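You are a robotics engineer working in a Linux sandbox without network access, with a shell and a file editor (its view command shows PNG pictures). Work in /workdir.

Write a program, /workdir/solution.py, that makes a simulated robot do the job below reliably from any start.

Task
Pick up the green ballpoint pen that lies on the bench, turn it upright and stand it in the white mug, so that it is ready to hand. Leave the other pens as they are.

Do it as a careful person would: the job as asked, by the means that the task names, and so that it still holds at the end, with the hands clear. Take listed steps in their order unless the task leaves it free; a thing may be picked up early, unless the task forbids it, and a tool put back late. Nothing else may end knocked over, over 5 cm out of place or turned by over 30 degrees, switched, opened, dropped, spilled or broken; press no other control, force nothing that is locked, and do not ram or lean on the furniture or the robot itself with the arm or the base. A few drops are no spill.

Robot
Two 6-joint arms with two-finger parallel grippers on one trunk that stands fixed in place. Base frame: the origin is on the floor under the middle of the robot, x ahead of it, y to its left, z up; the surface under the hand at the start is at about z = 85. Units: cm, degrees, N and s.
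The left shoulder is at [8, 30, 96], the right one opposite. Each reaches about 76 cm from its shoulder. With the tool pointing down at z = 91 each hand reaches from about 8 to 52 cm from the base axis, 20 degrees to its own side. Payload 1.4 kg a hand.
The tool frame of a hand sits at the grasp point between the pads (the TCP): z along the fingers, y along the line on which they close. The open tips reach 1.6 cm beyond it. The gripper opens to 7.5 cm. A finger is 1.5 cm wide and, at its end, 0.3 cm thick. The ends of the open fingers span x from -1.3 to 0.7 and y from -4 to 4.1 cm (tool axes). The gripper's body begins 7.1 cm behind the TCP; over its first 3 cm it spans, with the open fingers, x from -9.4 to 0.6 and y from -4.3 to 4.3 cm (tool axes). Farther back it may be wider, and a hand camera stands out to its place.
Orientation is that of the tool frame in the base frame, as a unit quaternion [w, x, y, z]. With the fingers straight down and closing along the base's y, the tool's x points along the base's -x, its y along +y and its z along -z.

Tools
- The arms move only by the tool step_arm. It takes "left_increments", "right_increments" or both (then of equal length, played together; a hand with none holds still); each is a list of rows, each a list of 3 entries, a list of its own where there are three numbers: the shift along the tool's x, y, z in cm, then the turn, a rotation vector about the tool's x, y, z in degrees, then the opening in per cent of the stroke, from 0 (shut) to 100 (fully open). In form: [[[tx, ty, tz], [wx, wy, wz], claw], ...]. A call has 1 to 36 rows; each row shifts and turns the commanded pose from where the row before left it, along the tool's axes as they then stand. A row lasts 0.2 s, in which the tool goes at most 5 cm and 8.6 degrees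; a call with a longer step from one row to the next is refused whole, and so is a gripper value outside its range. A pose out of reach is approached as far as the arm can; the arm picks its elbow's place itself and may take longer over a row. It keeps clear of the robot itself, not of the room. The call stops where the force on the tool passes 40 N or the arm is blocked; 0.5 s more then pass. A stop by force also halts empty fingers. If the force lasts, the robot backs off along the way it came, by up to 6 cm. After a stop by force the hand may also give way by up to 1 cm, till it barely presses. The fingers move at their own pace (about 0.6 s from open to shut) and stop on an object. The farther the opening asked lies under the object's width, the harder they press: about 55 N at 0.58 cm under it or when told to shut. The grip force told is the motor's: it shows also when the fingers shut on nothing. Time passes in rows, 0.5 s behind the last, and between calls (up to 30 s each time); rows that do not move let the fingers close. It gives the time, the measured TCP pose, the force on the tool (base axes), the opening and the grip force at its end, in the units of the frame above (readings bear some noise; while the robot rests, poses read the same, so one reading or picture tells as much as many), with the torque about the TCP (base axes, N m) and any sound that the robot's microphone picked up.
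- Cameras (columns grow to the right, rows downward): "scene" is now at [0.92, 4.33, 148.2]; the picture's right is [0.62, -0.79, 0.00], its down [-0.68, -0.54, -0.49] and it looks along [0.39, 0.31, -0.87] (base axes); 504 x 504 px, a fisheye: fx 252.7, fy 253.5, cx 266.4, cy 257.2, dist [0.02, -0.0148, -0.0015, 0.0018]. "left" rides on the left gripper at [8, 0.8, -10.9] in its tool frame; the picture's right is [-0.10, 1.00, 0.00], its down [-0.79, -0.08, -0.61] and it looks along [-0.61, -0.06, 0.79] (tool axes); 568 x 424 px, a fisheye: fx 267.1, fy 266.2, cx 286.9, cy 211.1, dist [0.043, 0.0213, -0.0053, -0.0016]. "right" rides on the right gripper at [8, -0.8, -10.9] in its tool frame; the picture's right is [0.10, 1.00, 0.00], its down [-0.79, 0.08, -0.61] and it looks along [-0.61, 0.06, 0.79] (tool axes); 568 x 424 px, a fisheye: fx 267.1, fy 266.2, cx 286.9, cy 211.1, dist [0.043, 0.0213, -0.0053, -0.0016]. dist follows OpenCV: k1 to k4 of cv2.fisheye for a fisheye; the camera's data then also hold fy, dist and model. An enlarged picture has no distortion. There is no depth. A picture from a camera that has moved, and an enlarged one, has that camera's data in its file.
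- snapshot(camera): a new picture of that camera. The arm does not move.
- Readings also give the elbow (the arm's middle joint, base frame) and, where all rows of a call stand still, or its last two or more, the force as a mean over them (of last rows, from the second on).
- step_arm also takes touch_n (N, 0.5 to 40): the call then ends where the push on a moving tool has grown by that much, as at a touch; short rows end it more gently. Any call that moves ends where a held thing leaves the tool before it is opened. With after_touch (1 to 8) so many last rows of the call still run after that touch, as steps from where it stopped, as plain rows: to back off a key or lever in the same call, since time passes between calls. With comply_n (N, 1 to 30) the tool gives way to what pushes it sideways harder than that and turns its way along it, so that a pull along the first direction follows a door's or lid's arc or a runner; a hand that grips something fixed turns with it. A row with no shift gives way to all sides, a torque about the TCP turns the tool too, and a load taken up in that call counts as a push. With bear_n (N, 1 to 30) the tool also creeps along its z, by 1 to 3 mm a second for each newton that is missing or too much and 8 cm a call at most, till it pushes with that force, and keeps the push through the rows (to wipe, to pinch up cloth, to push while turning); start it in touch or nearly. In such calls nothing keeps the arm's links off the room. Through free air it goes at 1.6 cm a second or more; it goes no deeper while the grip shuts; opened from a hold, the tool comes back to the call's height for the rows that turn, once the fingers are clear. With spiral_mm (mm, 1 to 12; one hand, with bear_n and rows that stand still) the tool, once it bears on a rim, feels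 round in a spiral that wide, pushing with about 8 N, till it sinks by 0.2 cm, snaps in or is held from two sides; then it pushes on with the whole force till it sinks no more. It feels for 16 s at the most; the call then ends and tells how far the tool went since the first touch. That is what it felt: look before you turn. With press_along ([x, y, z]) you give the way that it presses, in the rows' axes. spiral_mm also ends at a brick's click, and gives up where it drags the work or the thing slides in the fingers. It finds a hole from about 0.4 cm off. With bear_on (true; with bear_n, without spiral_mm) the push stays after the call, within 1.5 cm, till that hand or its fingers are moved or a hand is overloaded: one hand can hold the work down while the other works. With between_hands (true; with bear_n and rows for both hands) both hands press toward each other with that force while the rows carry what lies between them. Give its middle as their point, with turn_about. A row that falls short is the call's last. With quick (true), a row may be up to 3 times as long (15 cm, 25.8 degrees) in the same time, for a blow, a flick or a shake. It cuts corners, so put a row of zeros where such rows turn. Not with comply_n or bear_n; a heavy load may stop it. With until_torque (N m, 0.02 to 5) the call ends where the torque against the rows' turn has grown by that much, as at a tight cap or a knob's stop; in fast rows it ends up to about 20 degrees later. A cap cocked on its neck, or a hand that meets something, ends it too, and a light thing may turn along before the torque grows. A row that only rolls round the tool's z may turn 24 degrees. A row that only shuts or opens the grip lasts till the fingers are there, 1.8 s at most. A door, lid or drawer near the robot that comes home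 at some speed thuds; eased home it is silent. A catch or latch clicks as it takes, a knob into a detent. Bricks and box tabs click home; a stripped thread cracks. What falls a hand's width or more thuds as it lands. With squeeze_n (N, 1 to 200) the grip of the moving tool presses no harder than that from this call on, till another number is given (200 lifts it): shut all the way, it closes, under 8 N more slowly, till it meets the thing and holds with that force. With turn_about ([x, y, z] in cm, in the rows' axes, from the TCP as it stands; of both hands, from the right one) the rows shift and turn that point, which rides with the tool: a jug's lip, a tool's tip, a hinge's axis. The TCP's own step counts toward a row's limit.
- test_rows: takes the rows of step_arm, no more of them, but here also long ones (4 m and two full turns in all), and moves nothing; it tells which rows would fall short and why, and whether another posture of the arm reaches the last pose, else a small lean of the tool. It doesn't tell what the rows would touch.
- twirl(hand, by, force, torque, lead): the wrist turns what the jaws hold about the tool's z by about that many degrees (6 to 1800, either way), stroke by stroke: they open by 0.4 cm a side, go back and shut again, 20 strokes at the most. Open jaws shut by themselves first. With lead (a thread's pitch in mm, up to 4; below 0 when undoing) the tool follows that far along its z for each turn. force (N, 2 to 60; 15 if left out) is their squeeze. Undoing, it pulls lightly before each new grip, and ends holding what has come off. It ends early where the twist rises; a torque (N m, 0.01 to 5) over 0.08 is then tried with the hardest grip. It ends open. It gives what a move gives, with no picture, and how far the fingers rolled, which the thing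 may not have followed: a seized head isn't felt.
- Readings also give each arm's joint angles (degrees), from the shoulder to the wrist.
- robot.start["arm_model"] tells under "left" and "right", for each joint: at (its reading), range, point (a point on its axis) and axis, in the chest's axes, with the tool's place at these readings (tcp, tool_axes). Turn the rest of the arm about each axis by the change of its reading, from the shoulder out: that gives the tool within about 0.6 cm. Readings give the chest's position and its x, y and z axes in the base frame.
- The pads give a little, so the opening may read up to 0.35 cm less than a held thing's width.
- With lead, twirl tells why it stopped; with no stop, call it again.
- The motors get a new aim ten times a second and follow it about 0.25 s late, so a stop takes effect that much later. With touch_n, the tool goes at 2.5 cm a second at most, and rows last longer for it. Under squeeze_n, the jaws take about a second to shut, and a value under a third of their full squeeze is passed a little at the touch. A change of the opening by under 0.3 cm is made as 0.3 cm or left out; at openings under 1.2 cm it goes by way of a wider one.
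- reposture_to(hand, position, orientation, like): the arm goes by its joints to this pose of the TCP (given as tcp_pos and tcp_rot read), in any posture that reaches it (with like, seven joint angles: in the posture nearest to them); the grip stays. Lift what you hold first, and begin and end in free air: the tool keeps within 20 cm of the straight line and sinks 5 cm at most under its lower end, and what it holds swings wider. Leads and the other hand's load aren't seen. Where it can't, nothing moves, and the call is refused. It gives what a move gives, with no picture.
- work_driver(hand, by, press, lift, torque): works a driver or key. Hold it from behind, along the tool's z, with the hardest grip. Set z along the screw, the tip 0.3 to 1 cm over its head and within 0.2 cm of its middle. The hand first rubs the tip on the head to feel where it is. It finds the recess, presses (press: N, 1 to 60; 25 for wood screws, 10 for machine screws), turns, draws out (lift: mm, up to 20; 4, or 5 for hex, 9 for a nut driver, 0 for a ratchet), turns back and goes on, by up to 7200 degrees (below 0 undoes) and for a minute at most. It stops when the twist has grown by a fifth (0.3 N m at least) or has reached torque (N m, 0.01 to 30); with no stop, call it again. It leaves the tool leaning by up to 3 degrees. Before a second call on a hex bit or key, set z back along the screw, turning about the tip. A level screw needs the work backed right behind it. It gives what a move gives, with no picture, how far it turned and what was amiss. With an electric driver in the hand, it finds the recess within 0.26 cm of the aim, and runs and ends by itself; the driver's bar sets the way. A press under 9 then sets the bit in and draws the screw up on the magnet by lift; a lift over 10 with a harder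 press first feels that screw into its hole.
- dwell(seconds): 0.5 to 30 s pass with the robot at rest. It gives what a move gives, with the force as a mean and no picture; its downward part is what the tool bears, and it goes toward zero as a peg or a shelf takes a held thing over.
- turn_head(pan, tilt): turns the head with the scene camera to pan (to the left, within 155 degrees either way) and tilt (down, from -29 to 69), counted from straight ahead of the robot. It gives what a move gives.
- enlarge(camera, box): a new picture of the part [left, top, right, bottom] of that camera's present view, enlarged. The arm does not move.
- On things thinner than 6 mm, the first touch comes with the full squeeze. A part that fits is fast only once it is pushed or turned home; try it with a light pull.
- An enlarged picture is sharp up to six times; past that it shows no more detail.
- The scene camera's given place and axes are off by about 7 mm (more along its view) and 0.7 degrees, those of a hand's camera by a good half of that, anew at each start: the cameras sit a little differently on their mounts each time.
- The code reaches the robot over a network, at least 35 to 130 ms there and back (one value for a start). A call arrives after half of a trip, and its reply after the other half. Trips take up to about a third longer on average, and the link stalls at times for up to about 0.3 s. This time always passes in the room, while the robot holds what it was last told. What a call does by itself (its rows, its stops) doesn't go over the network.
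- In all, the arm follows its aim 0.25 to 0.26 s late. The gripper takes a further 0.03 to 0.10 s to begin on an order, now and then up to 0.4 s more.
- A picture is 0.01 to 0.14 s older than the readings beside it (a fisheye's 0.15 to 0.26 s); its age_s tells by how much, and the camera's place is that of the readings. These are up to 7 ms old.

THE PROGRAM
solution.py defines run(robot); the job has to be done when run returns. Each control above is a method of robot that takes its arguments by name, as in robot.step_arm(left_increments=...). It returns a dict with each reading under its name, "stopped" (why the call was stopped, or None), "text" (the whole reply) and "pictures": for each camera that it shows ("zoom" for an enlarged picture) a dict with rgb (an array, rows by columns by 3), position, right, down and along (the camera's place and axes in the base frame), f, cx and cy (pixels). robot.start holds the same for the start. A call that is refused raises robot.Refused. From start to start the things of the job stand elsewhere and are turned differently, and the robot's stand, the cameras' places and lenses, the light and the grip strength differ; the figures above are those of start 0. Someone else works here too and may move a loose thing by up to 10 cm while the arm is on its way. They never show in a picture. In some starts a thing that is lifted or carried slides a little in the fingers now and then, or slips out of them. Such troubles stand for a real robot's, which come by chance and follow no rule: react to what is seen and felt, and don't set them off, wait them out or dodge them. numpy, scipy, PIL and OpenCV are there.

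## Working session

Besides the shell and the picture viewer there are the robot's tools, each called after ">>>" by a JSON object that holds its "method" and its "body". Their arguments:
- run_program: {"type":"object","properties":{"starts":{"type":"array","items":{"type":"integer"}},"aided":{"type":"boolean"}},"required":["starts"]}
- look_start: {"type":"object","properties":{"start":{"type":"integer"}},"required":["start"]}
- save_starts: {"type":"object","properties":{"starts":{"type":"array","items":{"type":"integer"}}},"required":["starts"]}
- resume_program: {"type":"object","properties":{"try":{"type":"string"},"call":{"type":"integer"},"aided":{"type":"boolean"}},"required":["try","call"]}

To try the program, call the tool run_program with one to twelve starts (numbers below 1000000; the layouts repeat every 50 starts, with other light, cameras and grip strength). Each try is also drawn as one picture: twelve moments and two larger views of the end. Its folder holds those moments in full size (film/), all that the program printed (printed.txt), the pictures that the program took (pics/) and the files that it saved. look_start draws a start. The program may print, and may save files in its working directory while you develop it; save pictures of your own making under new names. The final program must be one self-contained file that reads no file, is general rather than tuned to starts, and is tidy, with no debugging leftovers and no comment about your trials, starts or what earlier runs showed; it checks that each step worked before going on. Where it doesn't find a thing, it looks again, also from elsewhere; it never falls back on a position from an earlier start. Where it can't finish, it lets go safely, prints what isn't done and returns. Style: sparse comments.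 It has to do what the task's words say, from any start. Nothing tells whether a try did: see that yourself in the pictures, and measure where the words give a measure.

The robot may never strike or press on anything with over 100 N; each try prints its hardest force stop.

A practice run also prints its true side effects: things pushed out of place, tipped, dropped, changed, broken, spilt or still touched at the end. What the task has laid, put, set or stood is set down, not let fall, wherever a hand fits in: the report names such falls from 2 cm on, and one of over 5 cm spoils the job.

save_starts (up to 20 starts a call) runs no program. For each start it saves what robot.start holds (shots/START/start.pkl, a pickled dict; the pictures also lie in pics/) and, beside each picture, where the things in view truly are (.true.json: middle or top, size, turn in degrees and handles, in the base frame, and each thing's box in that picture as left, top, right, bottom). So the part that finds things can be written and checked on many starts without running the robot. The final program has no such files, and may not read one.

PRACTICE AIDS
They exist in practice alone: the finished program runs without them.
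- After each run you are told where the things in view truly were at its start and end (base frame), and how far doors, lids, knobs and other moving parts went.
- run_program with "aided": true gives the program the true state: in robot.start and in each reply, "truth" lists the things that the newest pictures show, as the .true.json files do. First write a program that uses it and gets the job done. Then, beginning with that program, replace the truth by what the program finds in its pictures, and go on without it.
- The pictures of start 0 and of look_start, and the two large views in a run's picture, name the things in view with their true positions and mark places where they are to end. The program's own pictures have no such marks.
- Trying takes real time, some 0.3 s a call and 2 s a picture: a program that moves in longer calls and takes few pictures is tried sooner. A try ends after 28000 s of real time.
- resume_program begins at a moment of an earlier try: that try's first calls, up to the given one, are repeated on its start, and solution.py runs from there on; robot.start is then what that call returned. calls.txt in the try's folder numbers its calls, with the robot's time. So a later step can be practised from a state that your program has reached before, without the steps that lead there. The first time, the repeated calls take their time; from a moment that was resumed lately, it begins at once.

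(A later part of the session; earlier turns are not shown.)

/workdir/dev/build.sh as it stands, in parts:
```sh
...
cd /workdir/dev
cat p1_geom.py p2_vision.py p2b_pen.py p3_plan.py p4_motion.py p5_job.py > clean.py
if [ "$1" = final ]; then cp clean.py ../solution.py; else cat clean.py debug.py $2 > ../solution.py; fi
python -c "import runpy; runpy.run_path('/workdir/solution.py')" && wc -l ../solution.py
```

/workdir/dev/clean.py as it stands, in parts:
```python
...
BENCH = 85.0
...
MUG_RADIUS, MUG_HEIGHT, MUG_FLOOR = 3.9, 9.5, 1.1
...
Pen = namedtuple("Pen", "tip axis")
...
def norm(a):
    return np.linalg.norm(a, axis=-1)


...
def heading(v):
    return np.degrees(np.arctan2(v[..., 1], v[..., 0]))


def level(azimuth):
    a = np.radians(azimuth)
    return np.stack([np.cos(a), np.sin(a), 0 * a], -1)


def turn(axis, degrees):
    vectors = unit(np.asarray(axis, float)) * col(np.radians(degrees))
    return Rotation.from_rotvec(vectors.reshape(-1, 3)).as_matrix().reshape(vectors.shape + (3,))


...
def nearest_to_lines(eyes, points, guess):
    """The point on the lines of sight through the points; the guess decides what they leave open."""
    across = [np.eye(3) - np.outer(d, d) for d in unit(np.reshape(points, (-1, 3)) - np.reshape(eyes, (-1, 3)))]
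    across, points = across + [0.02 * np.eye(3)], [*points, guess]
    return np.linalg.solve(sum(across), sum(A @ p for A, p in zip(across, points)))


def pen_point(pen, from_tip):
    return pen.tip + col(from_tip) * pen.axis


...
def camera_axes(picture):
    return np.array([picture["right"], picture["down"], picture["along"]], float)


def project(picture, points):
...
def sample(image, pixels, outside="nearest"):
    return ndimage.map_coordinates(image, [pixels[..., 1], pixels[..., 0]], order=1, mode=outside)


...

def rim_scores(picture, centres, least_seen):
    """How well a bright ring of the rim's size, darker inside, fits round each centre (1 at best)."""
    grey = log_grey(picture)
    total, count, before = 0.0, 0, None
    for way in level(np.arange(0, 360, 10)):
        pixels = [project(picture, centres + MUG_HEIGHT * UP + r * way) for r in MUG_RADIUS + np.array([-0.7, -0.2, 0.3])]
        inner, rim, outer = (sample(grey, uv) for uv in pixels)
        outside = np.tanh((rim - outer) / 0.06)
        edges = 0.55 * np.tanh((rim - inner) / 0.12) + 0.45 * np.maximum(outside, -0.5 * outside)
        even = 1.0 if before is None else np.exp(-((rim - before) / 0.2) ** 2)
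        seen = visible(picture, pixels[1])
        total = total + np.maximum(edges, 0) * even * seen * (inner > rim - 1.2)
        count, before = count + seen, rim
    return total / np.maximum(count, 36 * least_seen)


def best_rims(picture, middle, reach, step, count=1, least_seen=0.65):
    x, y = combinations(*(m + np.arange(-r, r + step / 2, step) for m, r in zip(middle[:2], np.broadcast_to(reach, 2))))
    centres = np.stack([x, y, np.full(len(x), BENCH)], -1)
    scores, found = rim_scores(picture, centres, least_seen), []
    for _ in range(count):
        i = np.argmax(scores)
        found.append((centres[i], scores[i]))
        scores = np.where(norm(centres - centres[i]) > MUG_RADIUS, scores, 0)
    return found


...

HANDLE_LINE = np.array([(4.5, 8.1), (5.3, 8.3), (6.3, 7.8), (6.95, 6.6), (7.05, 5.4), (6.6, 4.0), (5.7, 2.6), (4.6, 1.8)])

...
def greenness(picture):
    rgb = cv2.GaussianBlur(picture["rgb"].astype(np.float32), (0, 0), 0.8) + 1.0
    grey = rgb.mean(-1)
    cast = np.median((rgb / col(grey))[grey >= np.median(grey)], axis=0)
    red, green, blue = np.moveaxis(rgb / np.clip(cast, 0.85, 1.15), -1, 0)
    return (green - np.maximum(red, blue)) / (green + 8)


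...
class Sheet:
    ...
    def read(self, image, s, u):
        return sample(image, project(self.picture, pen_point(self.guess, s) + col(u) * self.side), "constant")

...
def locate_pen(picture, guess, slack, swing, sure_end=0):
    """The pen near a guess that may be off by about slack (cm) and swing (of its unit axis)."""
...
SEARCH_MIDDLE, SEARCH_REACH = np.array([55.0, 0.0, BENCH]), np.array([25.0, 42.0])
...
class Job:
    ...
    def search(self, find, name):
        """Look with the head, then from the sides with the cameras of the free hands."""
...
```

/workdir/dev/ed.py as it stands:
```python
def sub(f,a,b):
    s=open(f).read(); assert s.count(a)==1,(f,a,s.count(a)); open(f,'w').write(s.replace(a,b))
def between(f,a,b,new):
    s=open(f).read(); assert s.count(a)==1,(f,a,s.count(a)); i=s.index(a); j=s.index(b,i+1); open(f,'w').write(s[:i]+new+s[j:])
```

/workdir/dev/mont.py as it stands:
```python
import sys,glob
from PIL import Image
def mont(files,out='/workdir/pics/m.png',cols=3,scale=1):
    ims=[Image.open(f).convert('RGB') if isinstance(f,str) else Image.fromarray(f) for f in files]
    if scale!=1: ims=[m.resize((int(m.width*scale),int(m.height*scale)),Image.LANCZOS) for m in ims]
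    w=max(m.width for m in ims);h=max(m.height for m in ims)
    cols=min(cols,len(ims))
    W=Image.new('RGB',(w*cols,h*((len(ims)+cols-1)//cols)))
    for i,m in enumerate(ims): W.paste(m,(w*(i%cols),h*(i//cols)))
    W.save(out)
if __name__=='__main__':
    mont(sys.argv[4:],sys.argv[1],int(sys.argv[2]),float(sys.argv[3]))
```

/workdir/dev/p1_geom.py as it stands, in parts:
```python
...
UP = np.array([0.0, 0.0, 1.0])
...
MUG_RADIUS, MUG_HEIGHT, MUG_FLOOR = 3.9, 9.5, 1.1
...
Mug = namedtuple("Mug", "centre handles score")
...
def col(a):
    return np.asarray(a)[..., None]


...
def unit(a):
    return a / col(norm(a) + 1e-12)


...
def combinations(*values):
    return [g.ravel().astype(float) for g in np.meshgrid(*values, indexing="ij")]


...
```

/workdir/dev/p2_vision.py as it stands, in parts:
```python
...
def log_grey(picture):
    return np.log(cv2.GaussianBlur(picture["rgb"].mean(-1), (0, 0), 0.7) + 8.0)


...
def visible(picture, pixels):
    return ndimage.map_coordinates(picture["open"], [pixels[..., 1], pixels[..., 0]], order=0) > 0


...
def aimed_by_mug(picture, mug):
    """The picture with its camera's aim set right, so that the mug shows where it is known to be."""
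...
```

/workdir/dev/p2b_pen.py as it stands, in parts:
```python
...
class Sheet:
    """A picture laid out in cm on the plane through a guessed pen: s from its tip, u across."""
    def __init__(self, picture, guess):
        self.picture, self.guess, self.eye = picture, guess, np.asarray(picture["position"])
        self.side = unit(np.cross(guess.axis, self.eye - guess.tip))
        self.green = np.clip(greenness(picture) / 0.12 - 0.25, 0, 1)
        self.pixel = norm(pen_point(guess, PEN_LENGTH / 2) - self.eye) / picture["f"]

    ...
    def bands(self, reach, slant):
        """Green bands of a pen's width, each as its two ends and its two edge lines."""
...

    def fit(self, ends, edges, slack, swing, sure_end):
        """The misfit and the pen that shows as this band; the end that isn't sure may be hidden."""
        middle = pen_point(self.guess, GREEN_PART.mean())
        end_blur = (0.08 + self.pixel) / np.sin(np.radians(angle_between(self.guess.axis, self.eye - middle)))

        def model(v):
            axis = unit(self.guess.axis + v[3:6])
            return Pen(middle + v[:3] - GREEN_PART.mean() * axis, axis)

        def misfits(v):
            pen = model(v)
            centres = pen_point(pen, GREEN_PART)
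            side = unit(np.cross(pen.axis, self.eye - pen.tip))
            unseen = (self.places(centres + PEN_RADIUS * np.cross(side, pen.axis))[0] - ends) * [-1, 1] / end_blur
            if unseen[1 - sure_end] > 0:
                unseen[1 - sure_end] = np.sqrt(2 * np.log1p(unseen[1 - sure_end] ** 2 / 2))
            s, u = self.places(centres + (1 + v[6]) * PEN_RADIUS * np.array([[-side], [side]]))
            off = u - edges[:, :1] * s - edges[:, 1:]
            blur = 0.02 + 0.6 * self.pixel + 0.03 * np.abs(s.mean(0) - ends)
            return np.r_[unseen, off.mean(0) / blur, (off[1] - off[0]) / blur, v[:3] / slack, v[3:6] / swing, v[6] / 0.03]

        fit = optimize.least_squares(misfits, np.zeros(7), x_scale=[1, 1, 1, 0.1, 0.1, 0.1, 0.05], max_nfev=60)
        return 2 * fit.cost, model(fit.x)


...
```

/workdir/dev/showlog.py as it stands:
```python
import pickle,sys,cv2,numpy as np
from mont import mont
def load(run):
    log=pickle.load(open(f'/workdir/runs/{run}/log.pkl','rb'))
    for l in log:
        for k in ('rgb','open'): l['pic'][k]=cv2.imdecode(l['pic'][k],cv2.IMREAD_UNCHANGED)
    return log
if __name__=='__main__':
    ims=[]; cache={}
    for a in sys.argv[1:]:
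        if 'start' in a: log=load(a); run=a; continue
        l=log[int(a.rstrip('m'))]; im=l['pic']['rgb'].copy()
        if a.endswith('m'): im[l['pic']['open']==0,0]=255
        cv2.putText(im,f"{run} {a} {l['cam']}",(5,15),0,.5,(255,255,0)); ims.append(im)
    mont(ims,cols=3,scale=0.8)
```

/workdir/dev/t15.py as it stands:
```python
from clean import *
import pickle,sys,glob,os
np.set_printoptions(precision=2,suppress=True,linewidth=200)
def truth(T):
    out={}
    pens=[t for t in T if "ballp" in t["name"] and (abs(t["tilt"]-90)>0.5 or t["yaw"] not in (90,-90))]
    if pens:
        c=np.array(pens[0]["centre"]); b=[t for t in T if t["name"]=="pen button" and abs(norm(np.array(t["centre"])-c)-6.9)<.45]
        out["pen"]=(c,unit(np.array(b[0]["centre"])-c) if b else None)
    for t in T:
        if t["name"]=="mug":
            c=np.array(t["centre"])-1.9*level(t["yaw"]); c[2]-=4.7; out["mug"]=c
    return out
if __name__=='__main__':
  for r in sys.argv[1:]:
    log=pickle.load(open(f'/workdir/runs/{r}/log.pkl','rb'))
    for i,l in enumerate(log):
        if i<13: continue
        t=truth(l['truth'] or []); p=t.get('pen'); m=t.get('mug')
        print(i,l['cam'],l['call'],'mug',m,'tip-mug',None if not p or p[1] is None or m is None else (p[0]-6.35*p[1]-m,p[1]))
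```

```bash
cd /workdir/dev; cat > t17.py <<'E'
import glob,re,sys,os,numpy as np
def vec(s): return np.array(s.split(),float)
for d in sorted(sum([glob.glob(f'/workdir/runs/{r}_*') for r in sys.argv[1:]],[])):
    T=open(d+'/trace.txt').read()
    held=re.findall(r'see_held \w+ -> ([\d.]+)',T)
    pre=[]
    for blk in T.split('> pass_on')[1:]:
        m=re.search(r'see_pen \w+ Pen\(c \[(.*?)\] ax \[(.*?)\]\) -> Pen\(c \[(.*?)\] ax \[(.*?)\]\)',blk)
        if m:
            a,b=vec(m[2]),vec(m[4]); dd=vec(m[3])-vec(m[1])
            pre.append('%.1f (along %.1f) %.0fdeg'%(np.linalg.norm(dd),dd@a,np.degrees(np.arccos(min(1,a@b/np.linalg.norm(a)/np.linalg.norm(b))))))
    al=re.findall(r'aimed: .*?\(\[(.*?)\]\)\)|aimed: (None)',T)
    sc=re.findall(r'Mug\(.*?\] ([\d.]+)\)',T)
    print(os.path.basename(d),'held',held,'pre',pre,'aimed',[a or b for a,b in al],'mug',sc[:1],re.findall(r'! attempt (.*)',T),'moved' if 'mug_stayed -> False' in T else '', 'nolocate' if 'locate: none' in T else '')
E
python t17.py 013 015 | cut -c1-150; grep -m3 -n 'find_mug_near' ../runs/011_start0/trace.txt | cut -c1-140;  grep 'find_mug_near' ../runs/011_start0/trace.txt | tail -1 | cut -c1-140
```

```text
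013_start15 held ['0.07', '0.04'] pre ['2.4 (along 0.5) 3deg'] aimed ['0.85', '0.84'] mug ['0.99'] []  
013_start16 held ['0.29', '0.26'] pre ['1.5 (along -0.2) 7deg'] aimed ['0.95', '0.93'] mug ['0.97'] []  
013_start17 held ['0.86', '0.18'] pre ['1.2 (along -0.2) 1deg'] aimed ['0.87', '0.73'] mug ['0.94'] []  
013_start21 held ['0.35', '0.26'] pre ['0.5 (along -0.4) 2deg'] aimed ['0.9', '0.88'] mug ['0.95'] []  
013_start22 held ['0.36', '0.17'] pre ['2.0 (along 1.3) 3deg'] aimed ['0.83', '0.85'] mug ['0.96'] []  
013_start23 held ['0.32', '0.38'] pre ['1.2 (along -0.2) 4deg'] aimed ['0.96', '0.95'] mug ['0.97'] []  
013_start25 held ['0.17', '0.24'] pre ['1.9 (along -1.9) 4deg'] aimed ['None', '0.54'] mug ['0.86'] []  
013_start26 held ['0.3', '0.18'] pre ['1.3 (along -0.3) 2deg'] aimed ['0.95', '0.92'] mug ['0.99'] []  
013_start27 held ['0.96', '0.38'] pre ['2.2 (along 0.4) 7deg'] aimed ['0.83', '0.84'] mug ['0.81'] []  
013_start28 held ['0.32', '0.08'] pre ['1.3 (along -0.8) 3deg'] aimed ['0.92', '0.92'] mug ['0.97'] []  
015_start29 held ['0.08', '0.18'] pre ['0.8 (along -0.8) 1deg'] aimed ['0.97', '0.95'] mug ['0.91'] []  
015_start30 held ['0.13', '0.3'] pre ['3.0 (along 0.8) 4deg'] aimed ['0.87', '0.87'] mug ['0.98'] []  
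015_start32 held ['0.1', '0.31'] pre ['1.8 (along -0.5) 3deg'] aimed ['0.93', '0.93'] mug ['0.94'] []  
015_start33 held ['0.19', '0.27'] pre ['1.2 (along -1.0) 1deg'] aimed ['None', 'None'] mug ['0.78'] []  
015_start35 held ['0.08', '0.68'] pre ['1.9 (along 1.0) 3deg'] aimed ['0.81', '0.79'] mug ['0.68'] []  
015_start36 held ['2.58', '0.17'] pre ['2.4 (along -1.5) 2deg'] aimed ['0.72', '0.73'] mug ['0.73'] []  
015_start37 held ['2.36', '0.11'] pre ['2.5 (along 0.7) 3deg'] aimed ['0.69', '0.67'] mug ['0.96'] []  
015_start38 held ['0.13', '0.05'] pre ['1.0 (along -0.0) 2deg'] aimed ['0.96', '0.94'] mug ['0.99'] []  
015_start39 held ['0.3', '0.18'] pre ['2.1 (along -0.8) 2deg'] aimed ['0.8', '0.76'] mug ['0.96'] []  
015_start40 held ['0.57', '0.05'] pre ['2.5 (along -0.9) 4deg'] aimed ['0.92', '0.92'] mug ['0.99'] []  
015_start41 held ['0.33', '0.2'] pre ['1.9 (along -0.7) 5deg'] aimed ['0.94', '0.95'] mug ['0.97'] []  
015_start42 held ['0.24', '0.48'] pre ['3.1 (along -1.7) 3deg'] aimed ['0.93', '0.93'] mug ['0.96'] []  
4:  find_mug_near scene [47.7 22.8 85. ] -> Mug([47.74 22.73] [174. 177.]) | true ([47.3 22.3 85. ], 177.0) pic 1
11:      find_mug_near scene [47.74 22.73 85.  ] -> Mug([47.74 22.77] [177.]) | true ([47.3 22.3 85. ], 177.0) pic 6
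20:    find_mug_near scene [46.59 22.54 85.  ] -> Mug([46.59 22.58] [177.]) | true ([47.3 22.3 85. ], 177.0) pic 9
  find_mug_near scene [49.8 16.8 85. ] -> Mug([49.92 16.53] [174. 177.]) | true ([50.6  16.27 85.  ], 176.0) pic 22
```

```bash
cd /workdir/dev; for s in 36 37; do sed -n '/pass_on/,/stand_in_mug/p' ../runs/015_start$s/trace.txt | grep -E 'see_pen|grip|see_held|move left' | cut -c1-200; echo; done; grep aimed ../runs/013_start25/trace.txt ../runs/015_start33/trace.txt | cut -c1-150; python showlog.py 013_start25 18 015_start33 18 015_start35 1 015_start36 1 14 015_start37 18
```

```text
      move left [ 49.47  -2.94 103.3 ] err [ 0.08 -0.08  0.19] w 4.51 F [-2.1, 1.8, 0.0]  call 32
    see_pen left Pen(c [ 50.52 -12.38  97.78] ax [0.52 0.53 0.67]) -> Pen(c [ 48.88 -14.06  98.19] ax [0.55 0.54 0.64]) | true ([ 49.9 -13.6  96.5], [0.59 0.54 0.6 ]) pic 10
    move left [ 48.4  -5.2 103. ] err [ 0.02  0.07 -0.02] w 4.51 F [-3.4, 2.0, 0.8]  call 35
    move left [ 49.88  -8.31 101.97] err [ 0.04  0.   -0.14] w 4.51 F [-2.2, 1.0, 1.5]  call 38
    see_pen left Pen(c [ 48.88 -14.06  98.19] ax [0.55 0.54 0.64]) -> Pen(c [ 49.06 -14.16  98.03] ax [0.55 0.54 0.63]) | true ([ 49.9 -13.6  96.5], [0.59 0.54 0.6 ]) pic 11
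    move left [ 51.51 -11.46 101.03] err [-0.01 -0.01  0.01] w 4.51 F [-4.2, 3.0, -0.3]  call 41
    see_pen left Pen(c [ 49.06 -14.16  98.03] ax [0.55 0.54 0.63]) -> Pen(c [ 49.61 -15.48  97.39] ax [0.54 0.56 0.63]) | true ([ 49.9 -13.6  96.5], [0.59 0.54 0.6 ]) pic 12
    move left [ 51.87 -12.7  100.2 ] err [-0.14  0.01 -0.16] w 4.51 F [-5.4, 4.7, 0.0]  call 43
    see_pen left Pen(c [ 49.61 -15.48  97.39] ax [0.54 0.56 0.63]) -> Pen(c [ 48.71 -15.48  96.75] ax [0.53 0.56 0.63]) | true ([ 49.9 -13.6  96.5], [0.59 0.54 0.6 ]) pic 13
    move left [ 51.19 -12.78  99.67] err [ 0.11 -0.11 -0.04] w 4.51 F [4.3, -2.3, -0.7]  call 46
    see_pen left Pen(c [ 48.71 -15.48  96.75] ax [0.53 0.56 0.63]) -> Pen(c [ 47.95 -15.8   96.37] ax [0.53 0.57 0.63]) | true ([ 49.9 -13.6  96.5], [0.59 0.54 0.6 ]) pic 14
    grip left [ 51.05 -12.73  99.73]  w 1.17 F [2.1, -2.0, -0.2] Pen(c [ 5.1  -0.    2.09] ax [-0.91 -0.   -0.4 ]) call 48
    see_pen left Pen(c [ 48.   -15.75  96.29] ax [0.53 0.57 0.63]) -> Pen(c [ 49.36 -14.41  97.94] ax [0.6  0.52 0.61]) | true ([ 49.8 -13.6  96.5], [0.6  0.55 0.58]) pic 16
  see_held left -> 2.58 | true  pic 16

      move left [ 58.93  -2.18 101.37] err [ 0.11 -0.07 -0.03] w 4.5 F [-7.4, 3.9, -0.4]  call 32
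    see_pen left Pen(c [ 60.21 -12.41  97.93] ax [0.56 0.7  0.44]) -> Pen(c [ 58.87 -11.46  99.75] ax [0.54 0.68 0.49]) | true ([ 59.3 -11.6 100.2], [0.54 0.72 0.44]) pic 10
    move left [ 57.82  -2.17 103.49] err [0.01 0.   0.07] w 4.5 F [3.1, -0.8, -1.3]  call 36
    move left [ 59.54  -5.06 102.62] err [ 0.    0.08 -0.12] w 4.5 F [-5.3, 2.3, 0.4]  call 38
    see_pen left Pen(c [ 58.87 -11.46  99.75] ax [0.54 0.68 0.49]) -> Pen(c [ 59.94 -11.96  99.97] ax [0.53 0.7  0.48]) | true ([ 59.3 -11.6 100.2], [0.54 0.72 0.44]) pic 11
    move left [ 62.31  -8.51 102.04] err [ 0.07  0.01 -0.19] w 4.5 F [-6.9, 3.2, 0.9]  call 42
    see_pen left Pen(c [ 59.94 -11.96  99.97] ax [0.53 0.7  0.48]) -> Pen(c [ 58.9  -12.36  99.49] ax [0.52 0.71 0.48]) | true ([ 59.3 -11.6 100.2], [0.54 0.72 0.44]) pic 12
    move left [ 61.05  -8.86 101.5 ] err [-0.11  0.01 -0.23] w 4.5 F [-7.2, 4.1, -2.3]  call 46
    see_pen left Pen(c [ 58.9  -12.36  99.49] ax [0.52 0.71 0.48]) -> Pen(c [ 58.31 -12.86  98.87] ax [0.51 0.72 0.47]) | true ([ 59.2 -11.6  99.9], [0.54 0.72 0.43]) pic 13
    move left [ 60.49  -9.38 101.05] err [-0.07 -0.04 -0.02] w 4.5 F [13.0, -4.6, -1.6]  call 49
    see_pen left Pen(c [ 58.31 -12.86  98.87] ax [0.51 0.72 0.47]) -> Pen(c [ 57.64 -13.48  98.47] ax [0.52 0.71 0.47]) | true ([ 59.2 -11.6  99.9], [0.54 0.72 0.43]) pic 14
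    grip left [ 60.38  -9.55 101.21]  w 1.29 F [4.2, -1.4, 0.7] Pen(c [5.01 0.   2.3 ] ax [-0.92 -0.   -0.4 ]) call 51
    see_pen left Pen(c [ 57.55 -13.56  98.7 ] ax [0.52 0.72 0.46]) -> Pen(c [ 58.81 -11.5   99.14] ax [0.54 0.72 0.44]) | true ([ 59.1 -11.6  99.4], [0.56 0.73 0.39]) pic 18
  see_held left -> 2.36 | true  pic 18

../runs/013_start25/trace.txt:        aimed: None pic 18 cpu 0.4353027589999998
../runs/013_start25/trace.txt:        aimed: ((-3.2087999999999948), (1.6044000000000098), ([0.54])) pic 20 cpu 0.3876669770000003
../runs/015_start33/trace.txt:        aimed: None pic 18 cpu 0.33781264399999955
../runs/015_start33/trace.txt:        aimed: None pic 20 cpu 0.38963005100000014
```

View /workdir/pics/m.png

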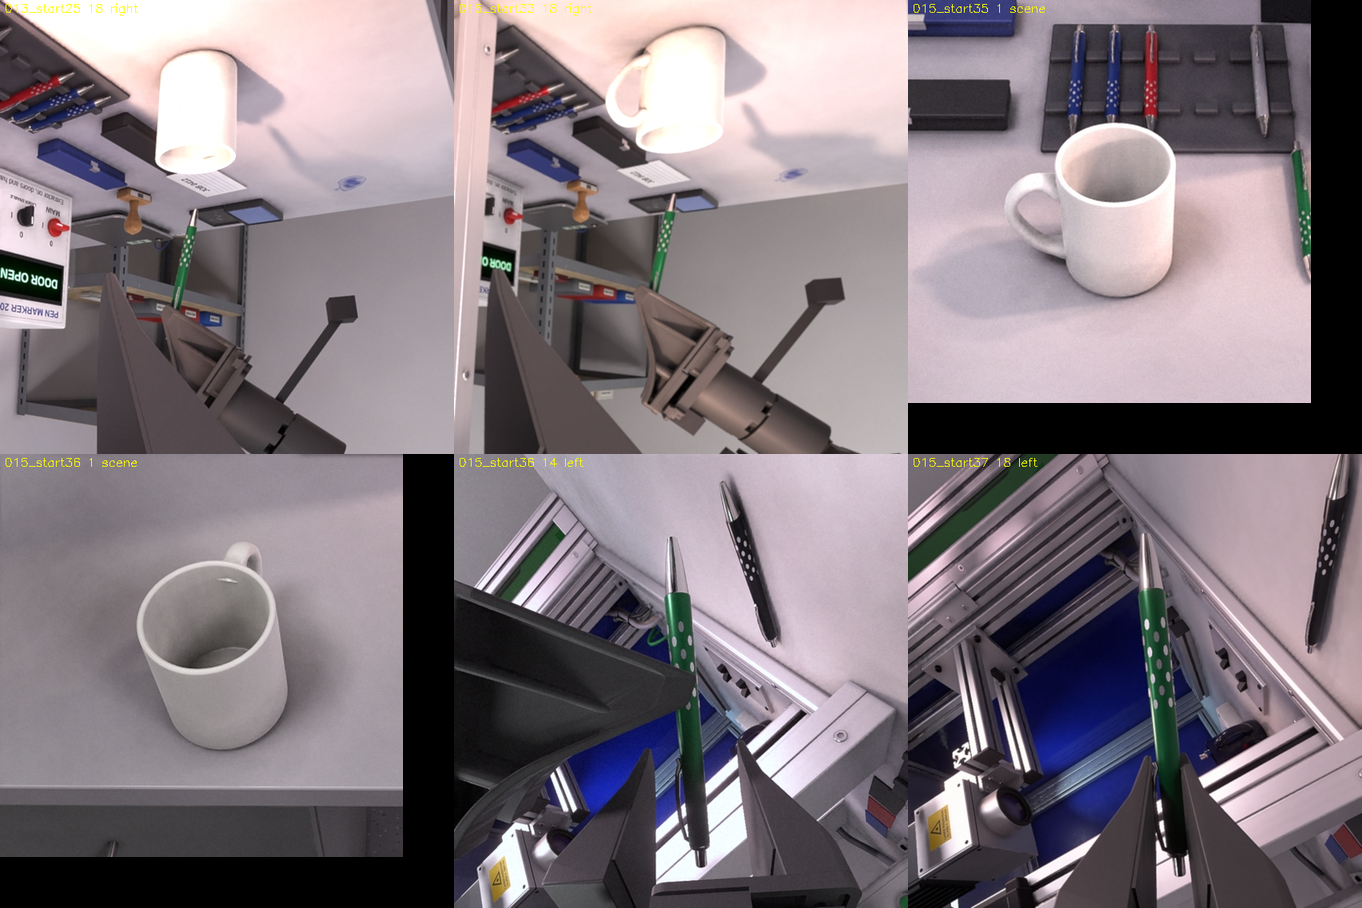

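```bash
cd /workdir/dev; cat > t18.py <<'E'
from clean import *
from showlog import load
np.set_printoptions(precision=2,suppress=True,linewidth=220)
from mont import mont
ims=[]
for run,i in (('015_start36',14),('015_start37',14),('015_start37',11)):
    l=load(run)[i]; pic=l['pic']; g=greenness(pic)
    ims+= [np.clip(pic['rgb'].astype(float)*5,0,255).astype(np.uint8), np.dstack([np.clip(g/0.2*255,0,255).astype(np.uint8)]*3)]
    guess=Pen(*l['locate'][0]); pen=locate_pen(pic,guess,*l['locate'][1:]); s=np.arange(1,15.1,1.0); px=project(pic,pen_point(pen,s))
    print(run,i); print(np.array([sample(cv2.blur(pic['rgb'][...,c].astype(float),(5,5)),px) for c in range(3)]).round()); print(sample(g,px))
mont(ims,cols=3,scale=0.7)
E
python t18.py; cat t10.py
```

```text
015_start36 14
[[194. 197.  95.  86.  17.  19.  17.  46.  16.  16.  21.  29.  38.  43.  42.]
 [180. 184.  91.  80.  63.  64.  55.  46.  48.  43.  43.  39.  38.  40.  38.]
 [193. 197.  97.  86.  39.  40.  33.  48.  30.  27.  30.  33.  40.  44.  43.]]
[-0.    0.01  0.    0.01  0.38  0.37  0.39  0.02  0.34  0.36  0.29  0.18  0.02 -0.02 -0.05]
015_start37 14
[[112.  62.  40.  41.  36.  46.  62.  70.  13.  12.  14.  17.  23.  23.  19.]
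 [102.  57.  35.  36.  35.  59.  70.  74.  45.  39.  35.  25.  21.  19.  14.]
 [112.  65.  38.  38.  35.  53.  68.  75.  27.  23.  22.  19.  21.  20.  15.]]
[-0.04 -0.07 -0.01 -0.02  0.02  0.1   0.04  0.01  0.35  0.36  0.33  0.22  0.   -0.06 -0.11]
015_start37 11
[[ 37.   3.   8.   9.  14.  11.  11.  12.  14.  14.  19.  28.  63. 242. 190.]
 [ 33.  27.  39.  40.  42.  43.  43.  44.  45.  43.  44.  45.  51. 240. 179.]
 [ 35.  13.  22.  24.  27.  25.  25.  26.  27.  26.  28.  33.  56. 238. 183.]]
[-0.01  0.41  0.38  0.37  0.35  0.37  0.37  0.37  0.37  0.36  0.33  0.26 -0.08  0.06  0.03]
import glob,pickle,time,sys
exec(open('p1_geom.py').read()+open('p2_vision.py').read()+open('p2b_pen.py').read())
from showlog import load
np.set_printoptions(precision=2,suppress=True,linewidth=200)
def truth(T):
    T=T or []
    pens=[t for t in T if "ballp" in t["name"] and (abs(t["tilt"] - 90) > 0.5 or t["yaw"] not in (90, -90))]
    if not pens: return None,None
    c=np.array(pens[0]["centre"]); b=[t for t in T if t["name"]=="pen button" and abs(norm(np.array(t["centre"])-c)-6.9)<.45]
    return c,(unit(np.array(b[0]["centre"])-c) if b else None)
def fits(pic,guess,slack,swing,sure):
    sheet=Sheet(pic,guess)
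    bands=list(sheet.bands(1.0+2.5*min(np.max(slack),2.5),min(0.1+2.5*np.max(swing),0.8)))
    return sorted([(*sheet.fit(e,g,slack,swing,sure),e) for e,g in bands],key=lambda f:f[0])
if __name__=='__main__':
  for d in sorted(sum([glob.glob(f'../runs/{a}*') for a in sys.argv[1:]],[])):
    run=d.split('/')[-1]; L=load(run); row=[]; t=time.time(); n=0
    for k,l in enumerate(L[:24]):
        if 'locate' not in l: continue
        g,slack,swing,sure=l['locate']; c,ax=truth(l['truth']); n+=1
        F=fits(l['pic'],Pen(*g),slack,swing,sure)
        if not F: row.append(f"{k}{l['cam'][0]}:none"); continue
        m,p,e=F[0]
        row.append(f"{k}{l['cam'][0]}:{m:.0f}/{np.ptp(e):.1f}/"+(f"{angle_between(p.axis,ax):.0f}°" if ax is not None else '-'))
    print(run,' '.join(row),round((time.time()-t)/n,2))
```

View /workdir/pics/m.png

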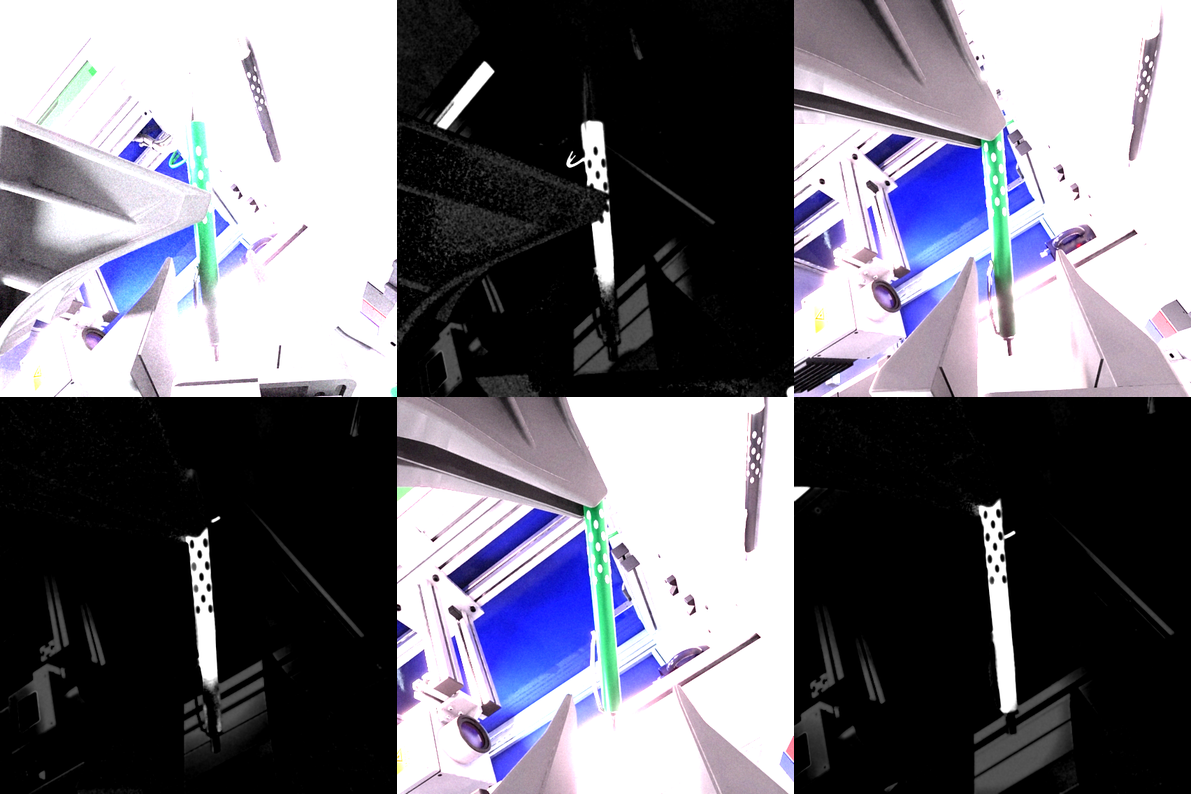

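```bash
cd /workdir/dev; cp p2_vision.py /tmp/p2_old.py; python - <<'E'
from ed import *
sub('p2b_pen.py','''        self.green = np.clip(greenness(picture) / 0.12 - 0.25, 0, 1)
''','''        self.greenness = greenness(picture)
        self.green = np.clip(self.greenness / 0.12 - 0.25, 0, 1)
''')
sub('p2b_pen.py','''    def fit(self, ends, edges, slack, swing, sure_end):
        """The misfit and the pen that shows as this band; the end that isn't sure may be hidden."""
''','''    def ends_sharply(self, ends, edges):
        """For each end of a band, whether it neither fades into a shadow nor leaves the picture."""
        def along(image, s):
            return self.read(image, s, np.polyval(edges.mean(0), s) + col(np.linspace(-0.25, 0.25, 5))).max(0)

        inwards = np.array([0.4, -0.4])
        full = np.median(along(self.greenness, np.linspace(*ends, 40)))
        return (along(self.greenness, ends + inwards) > 0.6 * full) & (along(np.ones_like(self.green), ends - inwards) > 0)

    def fit(self, ends, edges, slack, swing, sure_end):
        """The misfit and the pen that shows as this band; fingers may hide the end that isn't sure."""
        sure = self.ends_sharply(ends, edges) & (np.arange(2) == sure_end)
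''')
sub('p2b_pen.py','''            if unseen[1 - sure_end] > 0:
                unseen[1 - sure_end] = np.sqrt(2 * np.log1p(unseen[1 - sure_end] ** 2 / 2))
''','''            unseen = np.where(sure | (unseen < 0), unseen, np.sqrt(2 * np.log1p(unseen ** 2 / 2)))
''')
E
cat > t19.py <<'E'
import glob,sys,os
exec(open('p1_geom.py').read()+open('p2_vision.py').read()+open('p2b_pen.py').read())
from showlog import load
np.set_printoptions(precision=2,suppress=True,linewidth=220)
for d in sorted(sum([glob.glob(f'../runs/{a}*') for a in sys.argv[1:]],[])):
    run=d.split('/')[-1]; L=load(run); row=[]
    for k,l in enumerate(L[:30]):
        if 'locate' not in l: continue
        g,slack,swing,sure=l['locate']; g=Pen(*g); pic=l['pic']
        if 'aimed' in l: pic=aimed_by_mug(pic,Mug(l['aimed'],None,0))
        sheet=Sheet(pic,g); F=sorted([(*sheet.fit(e,gg,slack,swing,sure),e,sheet.ends_sharply(e,gg)) for e,gg in sheet.bands(1.0+2.5*min(np.max(slack),2.5),min(0.1+2.5*np.max(swing),0.8))],key=lambda f:f[0])
        if not F: row.append(f"{k}:none"); continue
        m,p,e,sh=F[0]
        if not sh[sure] or m>20 or (np.max(slack)<=1 and norm(pen_point(p,7)-pen_point(g,7))>0.7): row.append(f"{k}{l['cam'][0]}:m{m:.0f} len{np.ptp(e):.1f} {sh.astype(int)} d{(pen_point(p,7)-pen_point(g,7))@g.axis:.1f}/{norm(pen_point(p,7)-pen_point(g,7)):.1f} |")
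    print(run,' '.join(row))
E
(python t19.py 013 > /tmp/a.txt &  python t19.py 015 > /tmp/b.txt; wait); cat /tmp/a.txt /tmp/b.txt
```

```text
013_start15 7r:m2 len11.6 [1 0] d0.8/0.9 |
013_start16 12l:m0 len11.0 [1 0] d-0.2/0.2 |
013_start17 12l:m1 len10.6 [1 0] d-0.0/0.4 | 14l:m1 len11.8 [1 1] d0.2/0.9 |
013_start21 12l:m1 len10.8 [1 0] d-0.3/0.4 |
013_start22 
013_start23 19s:m24 len5.4 [1 1] d-0.6/1.1 |
013_start25 7r:m1 len11.2 [1 1] d0.3/0.7 |
013_start26 
013_start27 
013_start28 
015_start29 
015_start30 7r:m1 len11.5 [1 0] d0.7/0.8 |
015_start32 
015_start33 12l:m1 len10.9 [1 0] d0.1/0.1 |
015_start35 
015_start36 12l:m8 len9.8 [1 0] d-0.2/0.5 | 13l:m11 len10.1 [1 0] d0.5/0.8 | 14l:m13 len8.6 [1 0] d-0.8/0.9 | 16l:m17 len9.3 [1 0] d2.5/2.5 |
015_start37 11l:m5 len10.0 [1 1] d0.3/1.2 | 12l:m11 len10.1 [1 0] d0.3/0.7 | 13l:m13 len8.7 [1 0] d-1.0/1.0 | 14l:m15 len7.8 [1 0] d-1.0/1.0 | 18l:m6 len11.2 [1 0] d2.3/2.5 |
015_start38 
015_start39 14l:m1 len11.1 [1 0] d-0.1/0.8 | 16l:m1 len11.1 [1 1] d0.0/0.8 |
015_start40 
015_start41 
015_start42 
```

```bash
cd /workdir/dev; cat > t20.py <<'E'
import glob,sys,os,re,pickle
exec(open('p1_geom.py').read()+open('p2_vision.py').read())
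from showlog import load
np.set_printoptions(precision=2,suppress=True,linewidth=220)
ring=rim_scores
def outline(picture,centres,least_seen):
    grey=log_grey(picture); front=unit((np.asarray(picture["position"])-centres)*[1,1,0]); side=np.cross(UP,front)
    def at(way,r,z): return project(picture,centres+r*way+z*UP)
    base=cnt=0
    for a in np.radians(np.arange(-66,67,12)):
        way=np.cos(a)*front+np.sin(a)*side
        wall,foot=at(way,MUG_RADIUS,0.6),at(way,MUG_RADIUS-0.05,-0.1); s=visible(picture,wall)
        base=base+s*np.maximum(np.tanh((sample(grey,wall)-sample(grey,foot))/0.15),0); cnt=cnt+s
    sides=c2=0
    for way in (side,-side):
        for z in np.arange(1,8.6,1.5):
            a,b=at(way,MUG_RADIUS-.25,z),at(way,MUG_RADIUS+.25,z); s=visible(picture,a)
            sides=sides+s*np.tanh(np.abs(sample(grey,a)-sample(grey,b))/0.1); c2=c2+s
    return base/np.maximum(cnt,4),sides/np.maximum(c2,4)
rows=[]
for d in sorted(sum([glob.glob(f'../runs/{a}*') for a in sys.argv[1:]],[])):
    run=d.split('/')[-1]; L=load(run)
    pic=L[1]['pic']; m=re.search(r'find_mug_near scene .*? -> Mug\(\[(.*?)\]',open(d+'/trace.txt').read()); c=np.r_[np.array(m[1].split(),float),85][None]
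    t=(ring(pic,c,.65)[0],*[x[0] for x in outline(pic,c,.65)])
    out=[]
    for l in L:
        if 'aimed' in l:
            pic=l['pic']; across,down=combinations(*[pic['f']*np.arange(-.15,.15,.002)]*2); pp=dict(pic,cx=pic['cx']+across,cy=pic['cy']+down)
            r=ring(pp,l['aimed'],.65); b,s=outline(pp,l['aimed'],.65); tot=.6*r+.25*b+.15*s
            i=np.argmax(tot); far=np.hypot(across-across[i],down-down[i])>pic['f']*0.02; j=np.argmax(np.where(far,tot,0)); k=np.argmax(r)
            out=[np.array([r[i],b[i],s[i]]),round(tot[i],2),round(tot[j],2),'ring only',round(r[k],2),round(np.where(far,r,0).max(),2),'same' if not far[k] else 'DIFF']; break
    print(run,np.array(t),*out)
E
(python t20.py 012 013 > /tmp/a.txt &  python t20.py 015 016 > /tmp/b.txt; wait); cat /tmp/a.txt /tmp/b.txt
```

```text
012_start10 [0.99 0.   0.91] [0.81 0.83 0.53] 0.77 0.34 ring only 0.9 0.35 same
012_start12 [0.9  0.   0.87] [0.14 0.98 0.66] 0.43 0.36 ring only 0.37 0.37 same
012_start13 [0.95 0.17 0.96] [0.64 0.78 0.55] 0.66 0.53 ring only 0.66 0.64 same
012_start8 [0.94 0.33 0.91] [0.59 0.99 0.93] 0.74 0.38 ring only 0.62 0.39 same
013_start15 [0.99 0.4  0.96] [0.15 1.   0.62] 0.43 0.35 ring only 0.42 0.38 same
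013_start16 [0.97 0.81 0.89] [0.87 0.   0.78] 0.64 0.37 ring only 0.87 0.42 same
013_start17 [0.94 0.51 0.93] [0.65 0.72 0.92] 0.71 0.31 ring only 0.79 0.27 same
013_start21 [0.95 0.17 0.98] [0.75 0.96 0.72] 0.8 0.35 ring only 0.83 0.34 same
013_start22 [0.96 0.33 0.83] [0.8  0.35 0.69] 0.67 0.35 ring only 0.8 0.43 same
013_start23 [0.97 0.31 0.88] [0.85 0.   0.66] 0.61 0.35 ring only 0.85 0.37 same
013_start25 [0.86 0.21 0.86] [0.1  0.9  0.86] 0.41 0.35 ring only 0.44 0.4 same
013_start26 [0.99 0.07 0.68] [0.93 0.03 0.74] 0.68 0.34 ring only 0.93 0.37 same
013_start27 [0.81 0.74 0.78] [0.71 0.57 0.85] 0.7 0.3 ring only 0.73 0.39 same
013_start28 [0.97 0.24 0.98] [0.85 0.61 0.85] 0.79 0.4 ring only 0.85 0.33 same
015_start29 [0.91 0.15 0.79] [0.9 0.  0.7] 0.64 0.31 ring only 0.9 0.32 same
015_start30 [0.98 0.05 0.98] [0.68 0.29 0.72] 0.59 0.32 ring only 0.76 0.34 same
015_start32 [0.94 0.9  0.99] [0.75 0.01 0.45] 0.52 0.35 ring only 0.75 0.32 same
015_start33 [0.78 0.32 0.92] [0.37 0.93 0.56] 0.54 0.31 ring only 0.38 0.38 DIFF
015_start35 [0.68 0.31 0.79] [0.67 0.9  0.89] 0.76 0.49 ring only 0.71 0.37 same
015_start36 [0.73 0.59 0.97] [0.41 0.65 0.74] 0.52 0.5 ring only 0.48 0.48 DIFF
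015_start37 [0.96 0.46 0.83] [0.62 0.98 0.72] 0.72 0.42 ring only 0.65 0.39 same
015_start38 [0.99 0.01 0.97] [0.73 0.   0.56] 0.52 0.39 ring only 0.73 0.4 same
015_start39 [0.96 0.13 0.92] [0.76 0.92 0.6 ] 0.77 0.37 ring only 0.76 0.37 same
015_start40 [0.99 0.14 0.98] [0.89 0.58 0.62] 0.77 0.38 ring only 0.89 0.43 same
015_start41 [0.97 0.   0.97] [0.92 0.   0.6 ] 0.64 0.33 ring only 0.92 0.4 same
015_start42 [0.96 0.04 1.  ] [0.66 0.   0.45] 0.46 0.4 ring only 0.66 0.37 same
016_start43 [0.98 0.   0.97] [0.81 0.93 0.5 ] 0.79 0.37 ring only 0.82 0.39 same
016_start44 [0.83 0.35 0.9 ] [0.31 0.78 0.6 ] 0.47 0.35 ring only 0.44 0.39 same
016_start45 [0.92 0.86 0.94] [0.73 0.36 0.75] 0.64 0.39 ring only 0.8 0.42 same
016_start46 [0.83 0.02 0.84] [0.72 0.2  0.7 ] 0.59 0.33 ring only 0.72 0.29 same
016_start47 [0.97 0.   0.85] [0.79 0.44 0.88] 0.72 0.34 ring only 0.81 0.38 same
016_start48 [0.98 0.   0.86] [0.78 0.31 0.92] 0.68 0.48 ring only 0.78 0.52 same
```

```bash
cd /workdir/dev; python - <<'E'
from ed import *
between('p2_vision.py','def rim_scores(','HANDLE_LINE = ','''def mug_scores(picture, centres, least_seen=0.65):
    """How well a mug's bright rim and the outline of its body fit at each centre (1 at best)."""
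    grey = log_grey(picture)

    def read(way, radius, height):
        pixels = project(picture, centres + radius * way + height * UP)
        return sample(grey, pixels), visible(picture, pixels)

    def share(marks):
        values, seen = np.moveaxis(np.array(marks), 1, 0)
        return (values * seen).sum(0) / np.maximum(seen.sum(0), least_seen * len(marks))

    ring, before = [], None
    for way in level(np.arange(0, 360, 10)):
        (inner, _), (rim, seen), (outer, _) = (read(way, MUG_RADIUS + d, MUG_HEIGHT) for d in (-0.7, -0.2, 0.3))
        outside = np.tanh((rim - outer) / 0.06)
        edges = 0.55 * np.tanh((rim - inner) / 0.12) + 0.45 * np.maximum(outside, -0.5 * outside)
        even = 1.0 if before is None else np.exp(-((rim - before) / 0.2) ** 2)
        ring.append((np.maximum(edges, 0) * even * (inner > rim - 1.2), seen))
        before = rim

    front = heading(np.asarray(picture["position"]) - centres)
    pairs = [(front + a, (MUG_RADIUS, 0.6), (MUG_RADIUS + 0.1, -0.2)) for a in range(-63, 64, 14)]
    pairs += [(front + a, (MUG_RADIUS - 0.25, z), (MUG_RADIUS + 0.25, z)) for a in (-90, 90) for z in (1, 2.5, 4, 5.5, 7, 8.5)]
    body = []
    for azimuth, on, off in pairs:
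        (wall, seen), (beside, _) = read(level(azimuth), *on), read(level(azimuth), *off)
        body.append((np.tanh(np.abs(wall - beside) / 0.1) * (wall > np.median(grey) - 0.5), seen))
    return 0.65 * share(ring) + 0.35 * share(body)


def best_mugs(picture, middle, reach, step, count=1, least_seen=0.65):
    x, y = combinations(*(m + np.arange(-r, r + step / 2, step) for m, r in zip(middle[:2], np.broadcast_to(reach, 2))))
    centres = np.stack([x, y, np.full(len(x), BENCH)], -1)
    scores, found = mug_scores(picture, centres, least_seen), []
    for _ in range(count):
        i = np.argmax(scores)
        found.append((centres[i], scores[i]))
        scores = np.where(norm(centres - centres[i]) > MUG_RADIUS, scores, 0)
    return found


def aimed_by_mug(picture, mug):
    """The picture with its camera's aim set right, so that the mug shows where it is known to be."""
    sight = mug.centre + MUG_HEIGHT * UP - picture["position"]
    for reach, step, rolls in ((0.15, 0.002, (-6, -3, 0, 3, 6)), (0.004, 0.0005, (-2, -1, 0, 1, 2))):
        across, down = combinations(*[picture["f"] * np.arange(-reach, reach, step)] * 2)
        options = []
        for roll in rolls:
            rolled = dict(picture, **dict(zip(("right", "down", "along"), camera_axes(picture) @ turn(sight, roll))))
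            scores = mug_scores(dict(rolled, cx=picture["cx"] + across, cy=picture["cy"] + down), mug.centre)
            i = np.argmax(scores)
            options.append((scores[i], dict(rolled, cx=picture["cx"] + across[i], cy=picture["cy"] + down[i])))
        score, picture = max(options, key=lambda option: option[0])
    return picture if score > 0.5 else None


''')
sub('p2_vision.py','''    grey = log_grey(picture)

    def read(''','''    grey = log_grey(picture)
    dark = np.median(grey) - 0.5

    def read(''')
sub('p2_vision.py','(wall > np.median(grey) - 0.5)','(wall > dark)')
s=open('p5_job.py').read().replace('best_rims','best_mugs'); open('p5_job.py','w').write(s)
s=open('debug.py').read().replace('rim_scores','mug_scores'); open('debug.py','w').write(s)
E
./build.sh; cat > t20.py <<'E'
import glob,sys,os,re,pickle,time
from clean import *
from showlog import load
from t15 import truth
np.set_printoptions(precision=2,suppress=True,linewidth=220)
for d in sorted(sum([glob.glob(f'../runs/{a}*') for a in sys.argv[1:]],[])):
    run=d.split('/')[-1]; L=load(run)
    t=time.process_time(); G=best_mugs(L[0]['pic'],SEARCH_MIDDLE,SEARCH_REACH,0.3,3); t=time.process_time()-t
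    c,_=best_mugs(L[1]['pic'],G[0][0],2.4,.15)[0]; c,s=best_mugs(L[1]['pic'],c,.2,.04)[0]
    out=[]
    for i,l in enumerate(L):
        if 'aimed' in l:
            mug=Mug(l['aimed'],None,0); pic=aimed_by_mug(l['pic'],mug)
            if pic is None: out.append('None'); continue
            g=Pen(*L[i-1]['locate'][0]); a=locate_pen(L[i-1]['pic'],g,1.5,.07); b=locate_pen(pic,g,1.5,.07)
            out.append('%.2f'%mug_scores(pic,mug.centre[None])[0])
            if a and b:
                tip=nearest_to_lines([L[i-1]['pic']['position'],pic['position']],[a.tip,b.tip],g.tip); T=truth(l['truth'] or [])
                if 'pen' in T and T['pen'][1] is not None: out.append((tip-mug.centre-(T['pen'][0]-6.35*T['pen'][1]-T['mug'])).round(1))
            else: out.append('nopen')
    print(run,'global',np.array([g[1] for g in G]),'%.1fs'%t,'near %.2f'%s,'| side',*out)
E
(python t20.py 012 013 > /tmp/a.txt &  python t20.py 015 016 > /tmp/b.txt; wait); cat /tmp/a.txt /tmp/b.txt
```

```text
1336 ../solution.py
012_start10 global [0.91 0.49 0.47] 0.6s near 0.96 | side 0.80 [ 0.6 -0.2 -0.2] 0.81 [ 0.4 -0.2 -0.1]
012_start12 global [0.8  0.46 0.44] 0.5s near 0.84 | side 0.86 [ 0.2  0.5 -0.2] 0.85 [-0.   0.5 -0.1]
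012_start13 global [0.84 0.5  0.48] 0.5s near 0.84 | side 0.70 [ 0.9  0.3 -0.4] 0.70 [ 0.9  0.3 -0.5]
012_start8 global [0.84 0.52 0.49] 0.5s near 0.91 | side 0.79 [0.6 0.2 0. ] 0.78 [0.4 0.1 0.1]
013_start15 global [0.91 0.49 0.46] 0.5s near 0.98 | side 0.81 0.79
013_start16 global [0.84 0.5  0.44] 0.5s near 0.92 | side 0.89 0.87
013_start17 global [0.79 0.5  0.47] 0.5s near 0.92 | side 0.87 0.75
013_start21 global [0.87 0.5  0.45] 0.5s near 0.92 | side 0.81 0.80
013_start22 global [0.76 0.47 0.45] 0.5s near 0.93 | side 0.80 0.83
013_start23 global [0.83 0.51 0.51] 0.5s near 0.92 | side 0.88 0.88
013_start25 global [0.76 0.47 0.44] 0.5s near 0.88 | side 0.58 0.65
013_start26 global [0.77 0.43 0.43] 0.6s near 0.89 | side 0.90 0.88
013_start27 global [0.76 0.47 0.44] 0.5s near 0.79 | side 0.81 0.83
013_start28 global [0.87 0.49 0.47] 0.6s near 0.95 | side 0.88 0.88
015_start29 global [0.74 0.48 0.45] 0.6s near 0.78 | side 0.93 [ 0.   0.6 -0.1] 0.92 [ 0.3  0.6 -0.1]
015_start30 global [0.83 0.51 0.47] 0.5s near 0.97 | side 0.86 [-0.  -0.3  0.2] 0.86 [ 0.1 -0.1  0.1]
015_start32 global [0.83 0.48 0.46] 0.5s near 0.89 | side 0.86 [ 0.1  0.5 -0.1] 0.86 [0.1 0.4 0. ]
015_start33 global [0.77 0.48 0.46] 0.5s near 0.82 | side 0.51 [-0.2  0.4  0.1] None
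015_start35 global [0.7  0.48 0.45] 0.5s near 0.74 | side 0.83 [0.7 0.4 0.1] 0.80 [0.6 0.5 0.2]
015_start36 global [0.75 0.43 0.43] 0.5s near 0.78 | side 0.73 [0.4 0.5 0.2] 0.75 [0.1 0.4 0.2]
015_start37 global [0.82 0.47 0.43] 0.5s near 0.89 | side 0.76 [0.1 0.4 0.3] 0.75 [0.2 0.4 0.1]
015_start38 global [0.89 0.5  0.46] 0.5s near 0.94 | side 0.87 [ 0.1  0.5 -0.2] 0.85 [-0.1  0.3 -0. ]
015_start39 global [0.81 0.51 0.46] 0.5s near 0.92 | side 0.78 [0.1 0.2 0.2] 0.78 [ 0.2  0.4 -0. ]
015_start40 global [0.9  0.5  0.47] 0.5s near 0.97 | side 0.82 [ 0.4  0.1 -0.1] 0.81 [ 0.2  0.3 -0. ]
015_start41 global [0.79 0.48 0.47] 0.5s near 0.94 | side 0.86 [ 0.   0.4 -0. ] 0.85 [ 0.1  0.4 -0. ]
015_start42 global [0.91 0.48 0.47] 0.6s near 0.95 | side 0.83 [-0.5  0.5 -0.2] 0.82 [-0.5  0.6 -0. ]
016_start43 global [0.89 0.51 0.47] 0.5s near 0.96 | side 0.76 [-0.3  0.3  0.2] 0.75 [-0.3  0.2  0.2]
016_start44 global [0.63 0.43 0.42] 0.5s near 0.80 | side 0.56 [-0.2  0.2  0.2] 0.65 [-0.2  0.1  0.1]
016_start45 global [0.81 0.48 0.48] 0.5s near 0.87 | side 0.82 [ 0.3 -0.3 -0.1] 0.83 [ 0.2 -0.2 -0.1]
016_start46 global [0.73 0.47 0.45] 0.5s near 0.79 | side 0.78 [ 0.7 -0.3 -0. ] 0.80 [ 0.5 -0.2 -0. ]
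016_start47 global [0.81 0.48 0.48] 0.6s near 0.88 | side 0.82 [-0.4  0.1  0.1] 0.84 [-0.3  0.1  0. ]
016_start48 global [0.82 0.48 0.48] 0.5s near 0.95 | side 0.82 [-0.4 -0.3  0.1] 0.80 [-0.3 -0.3  0.1]
```

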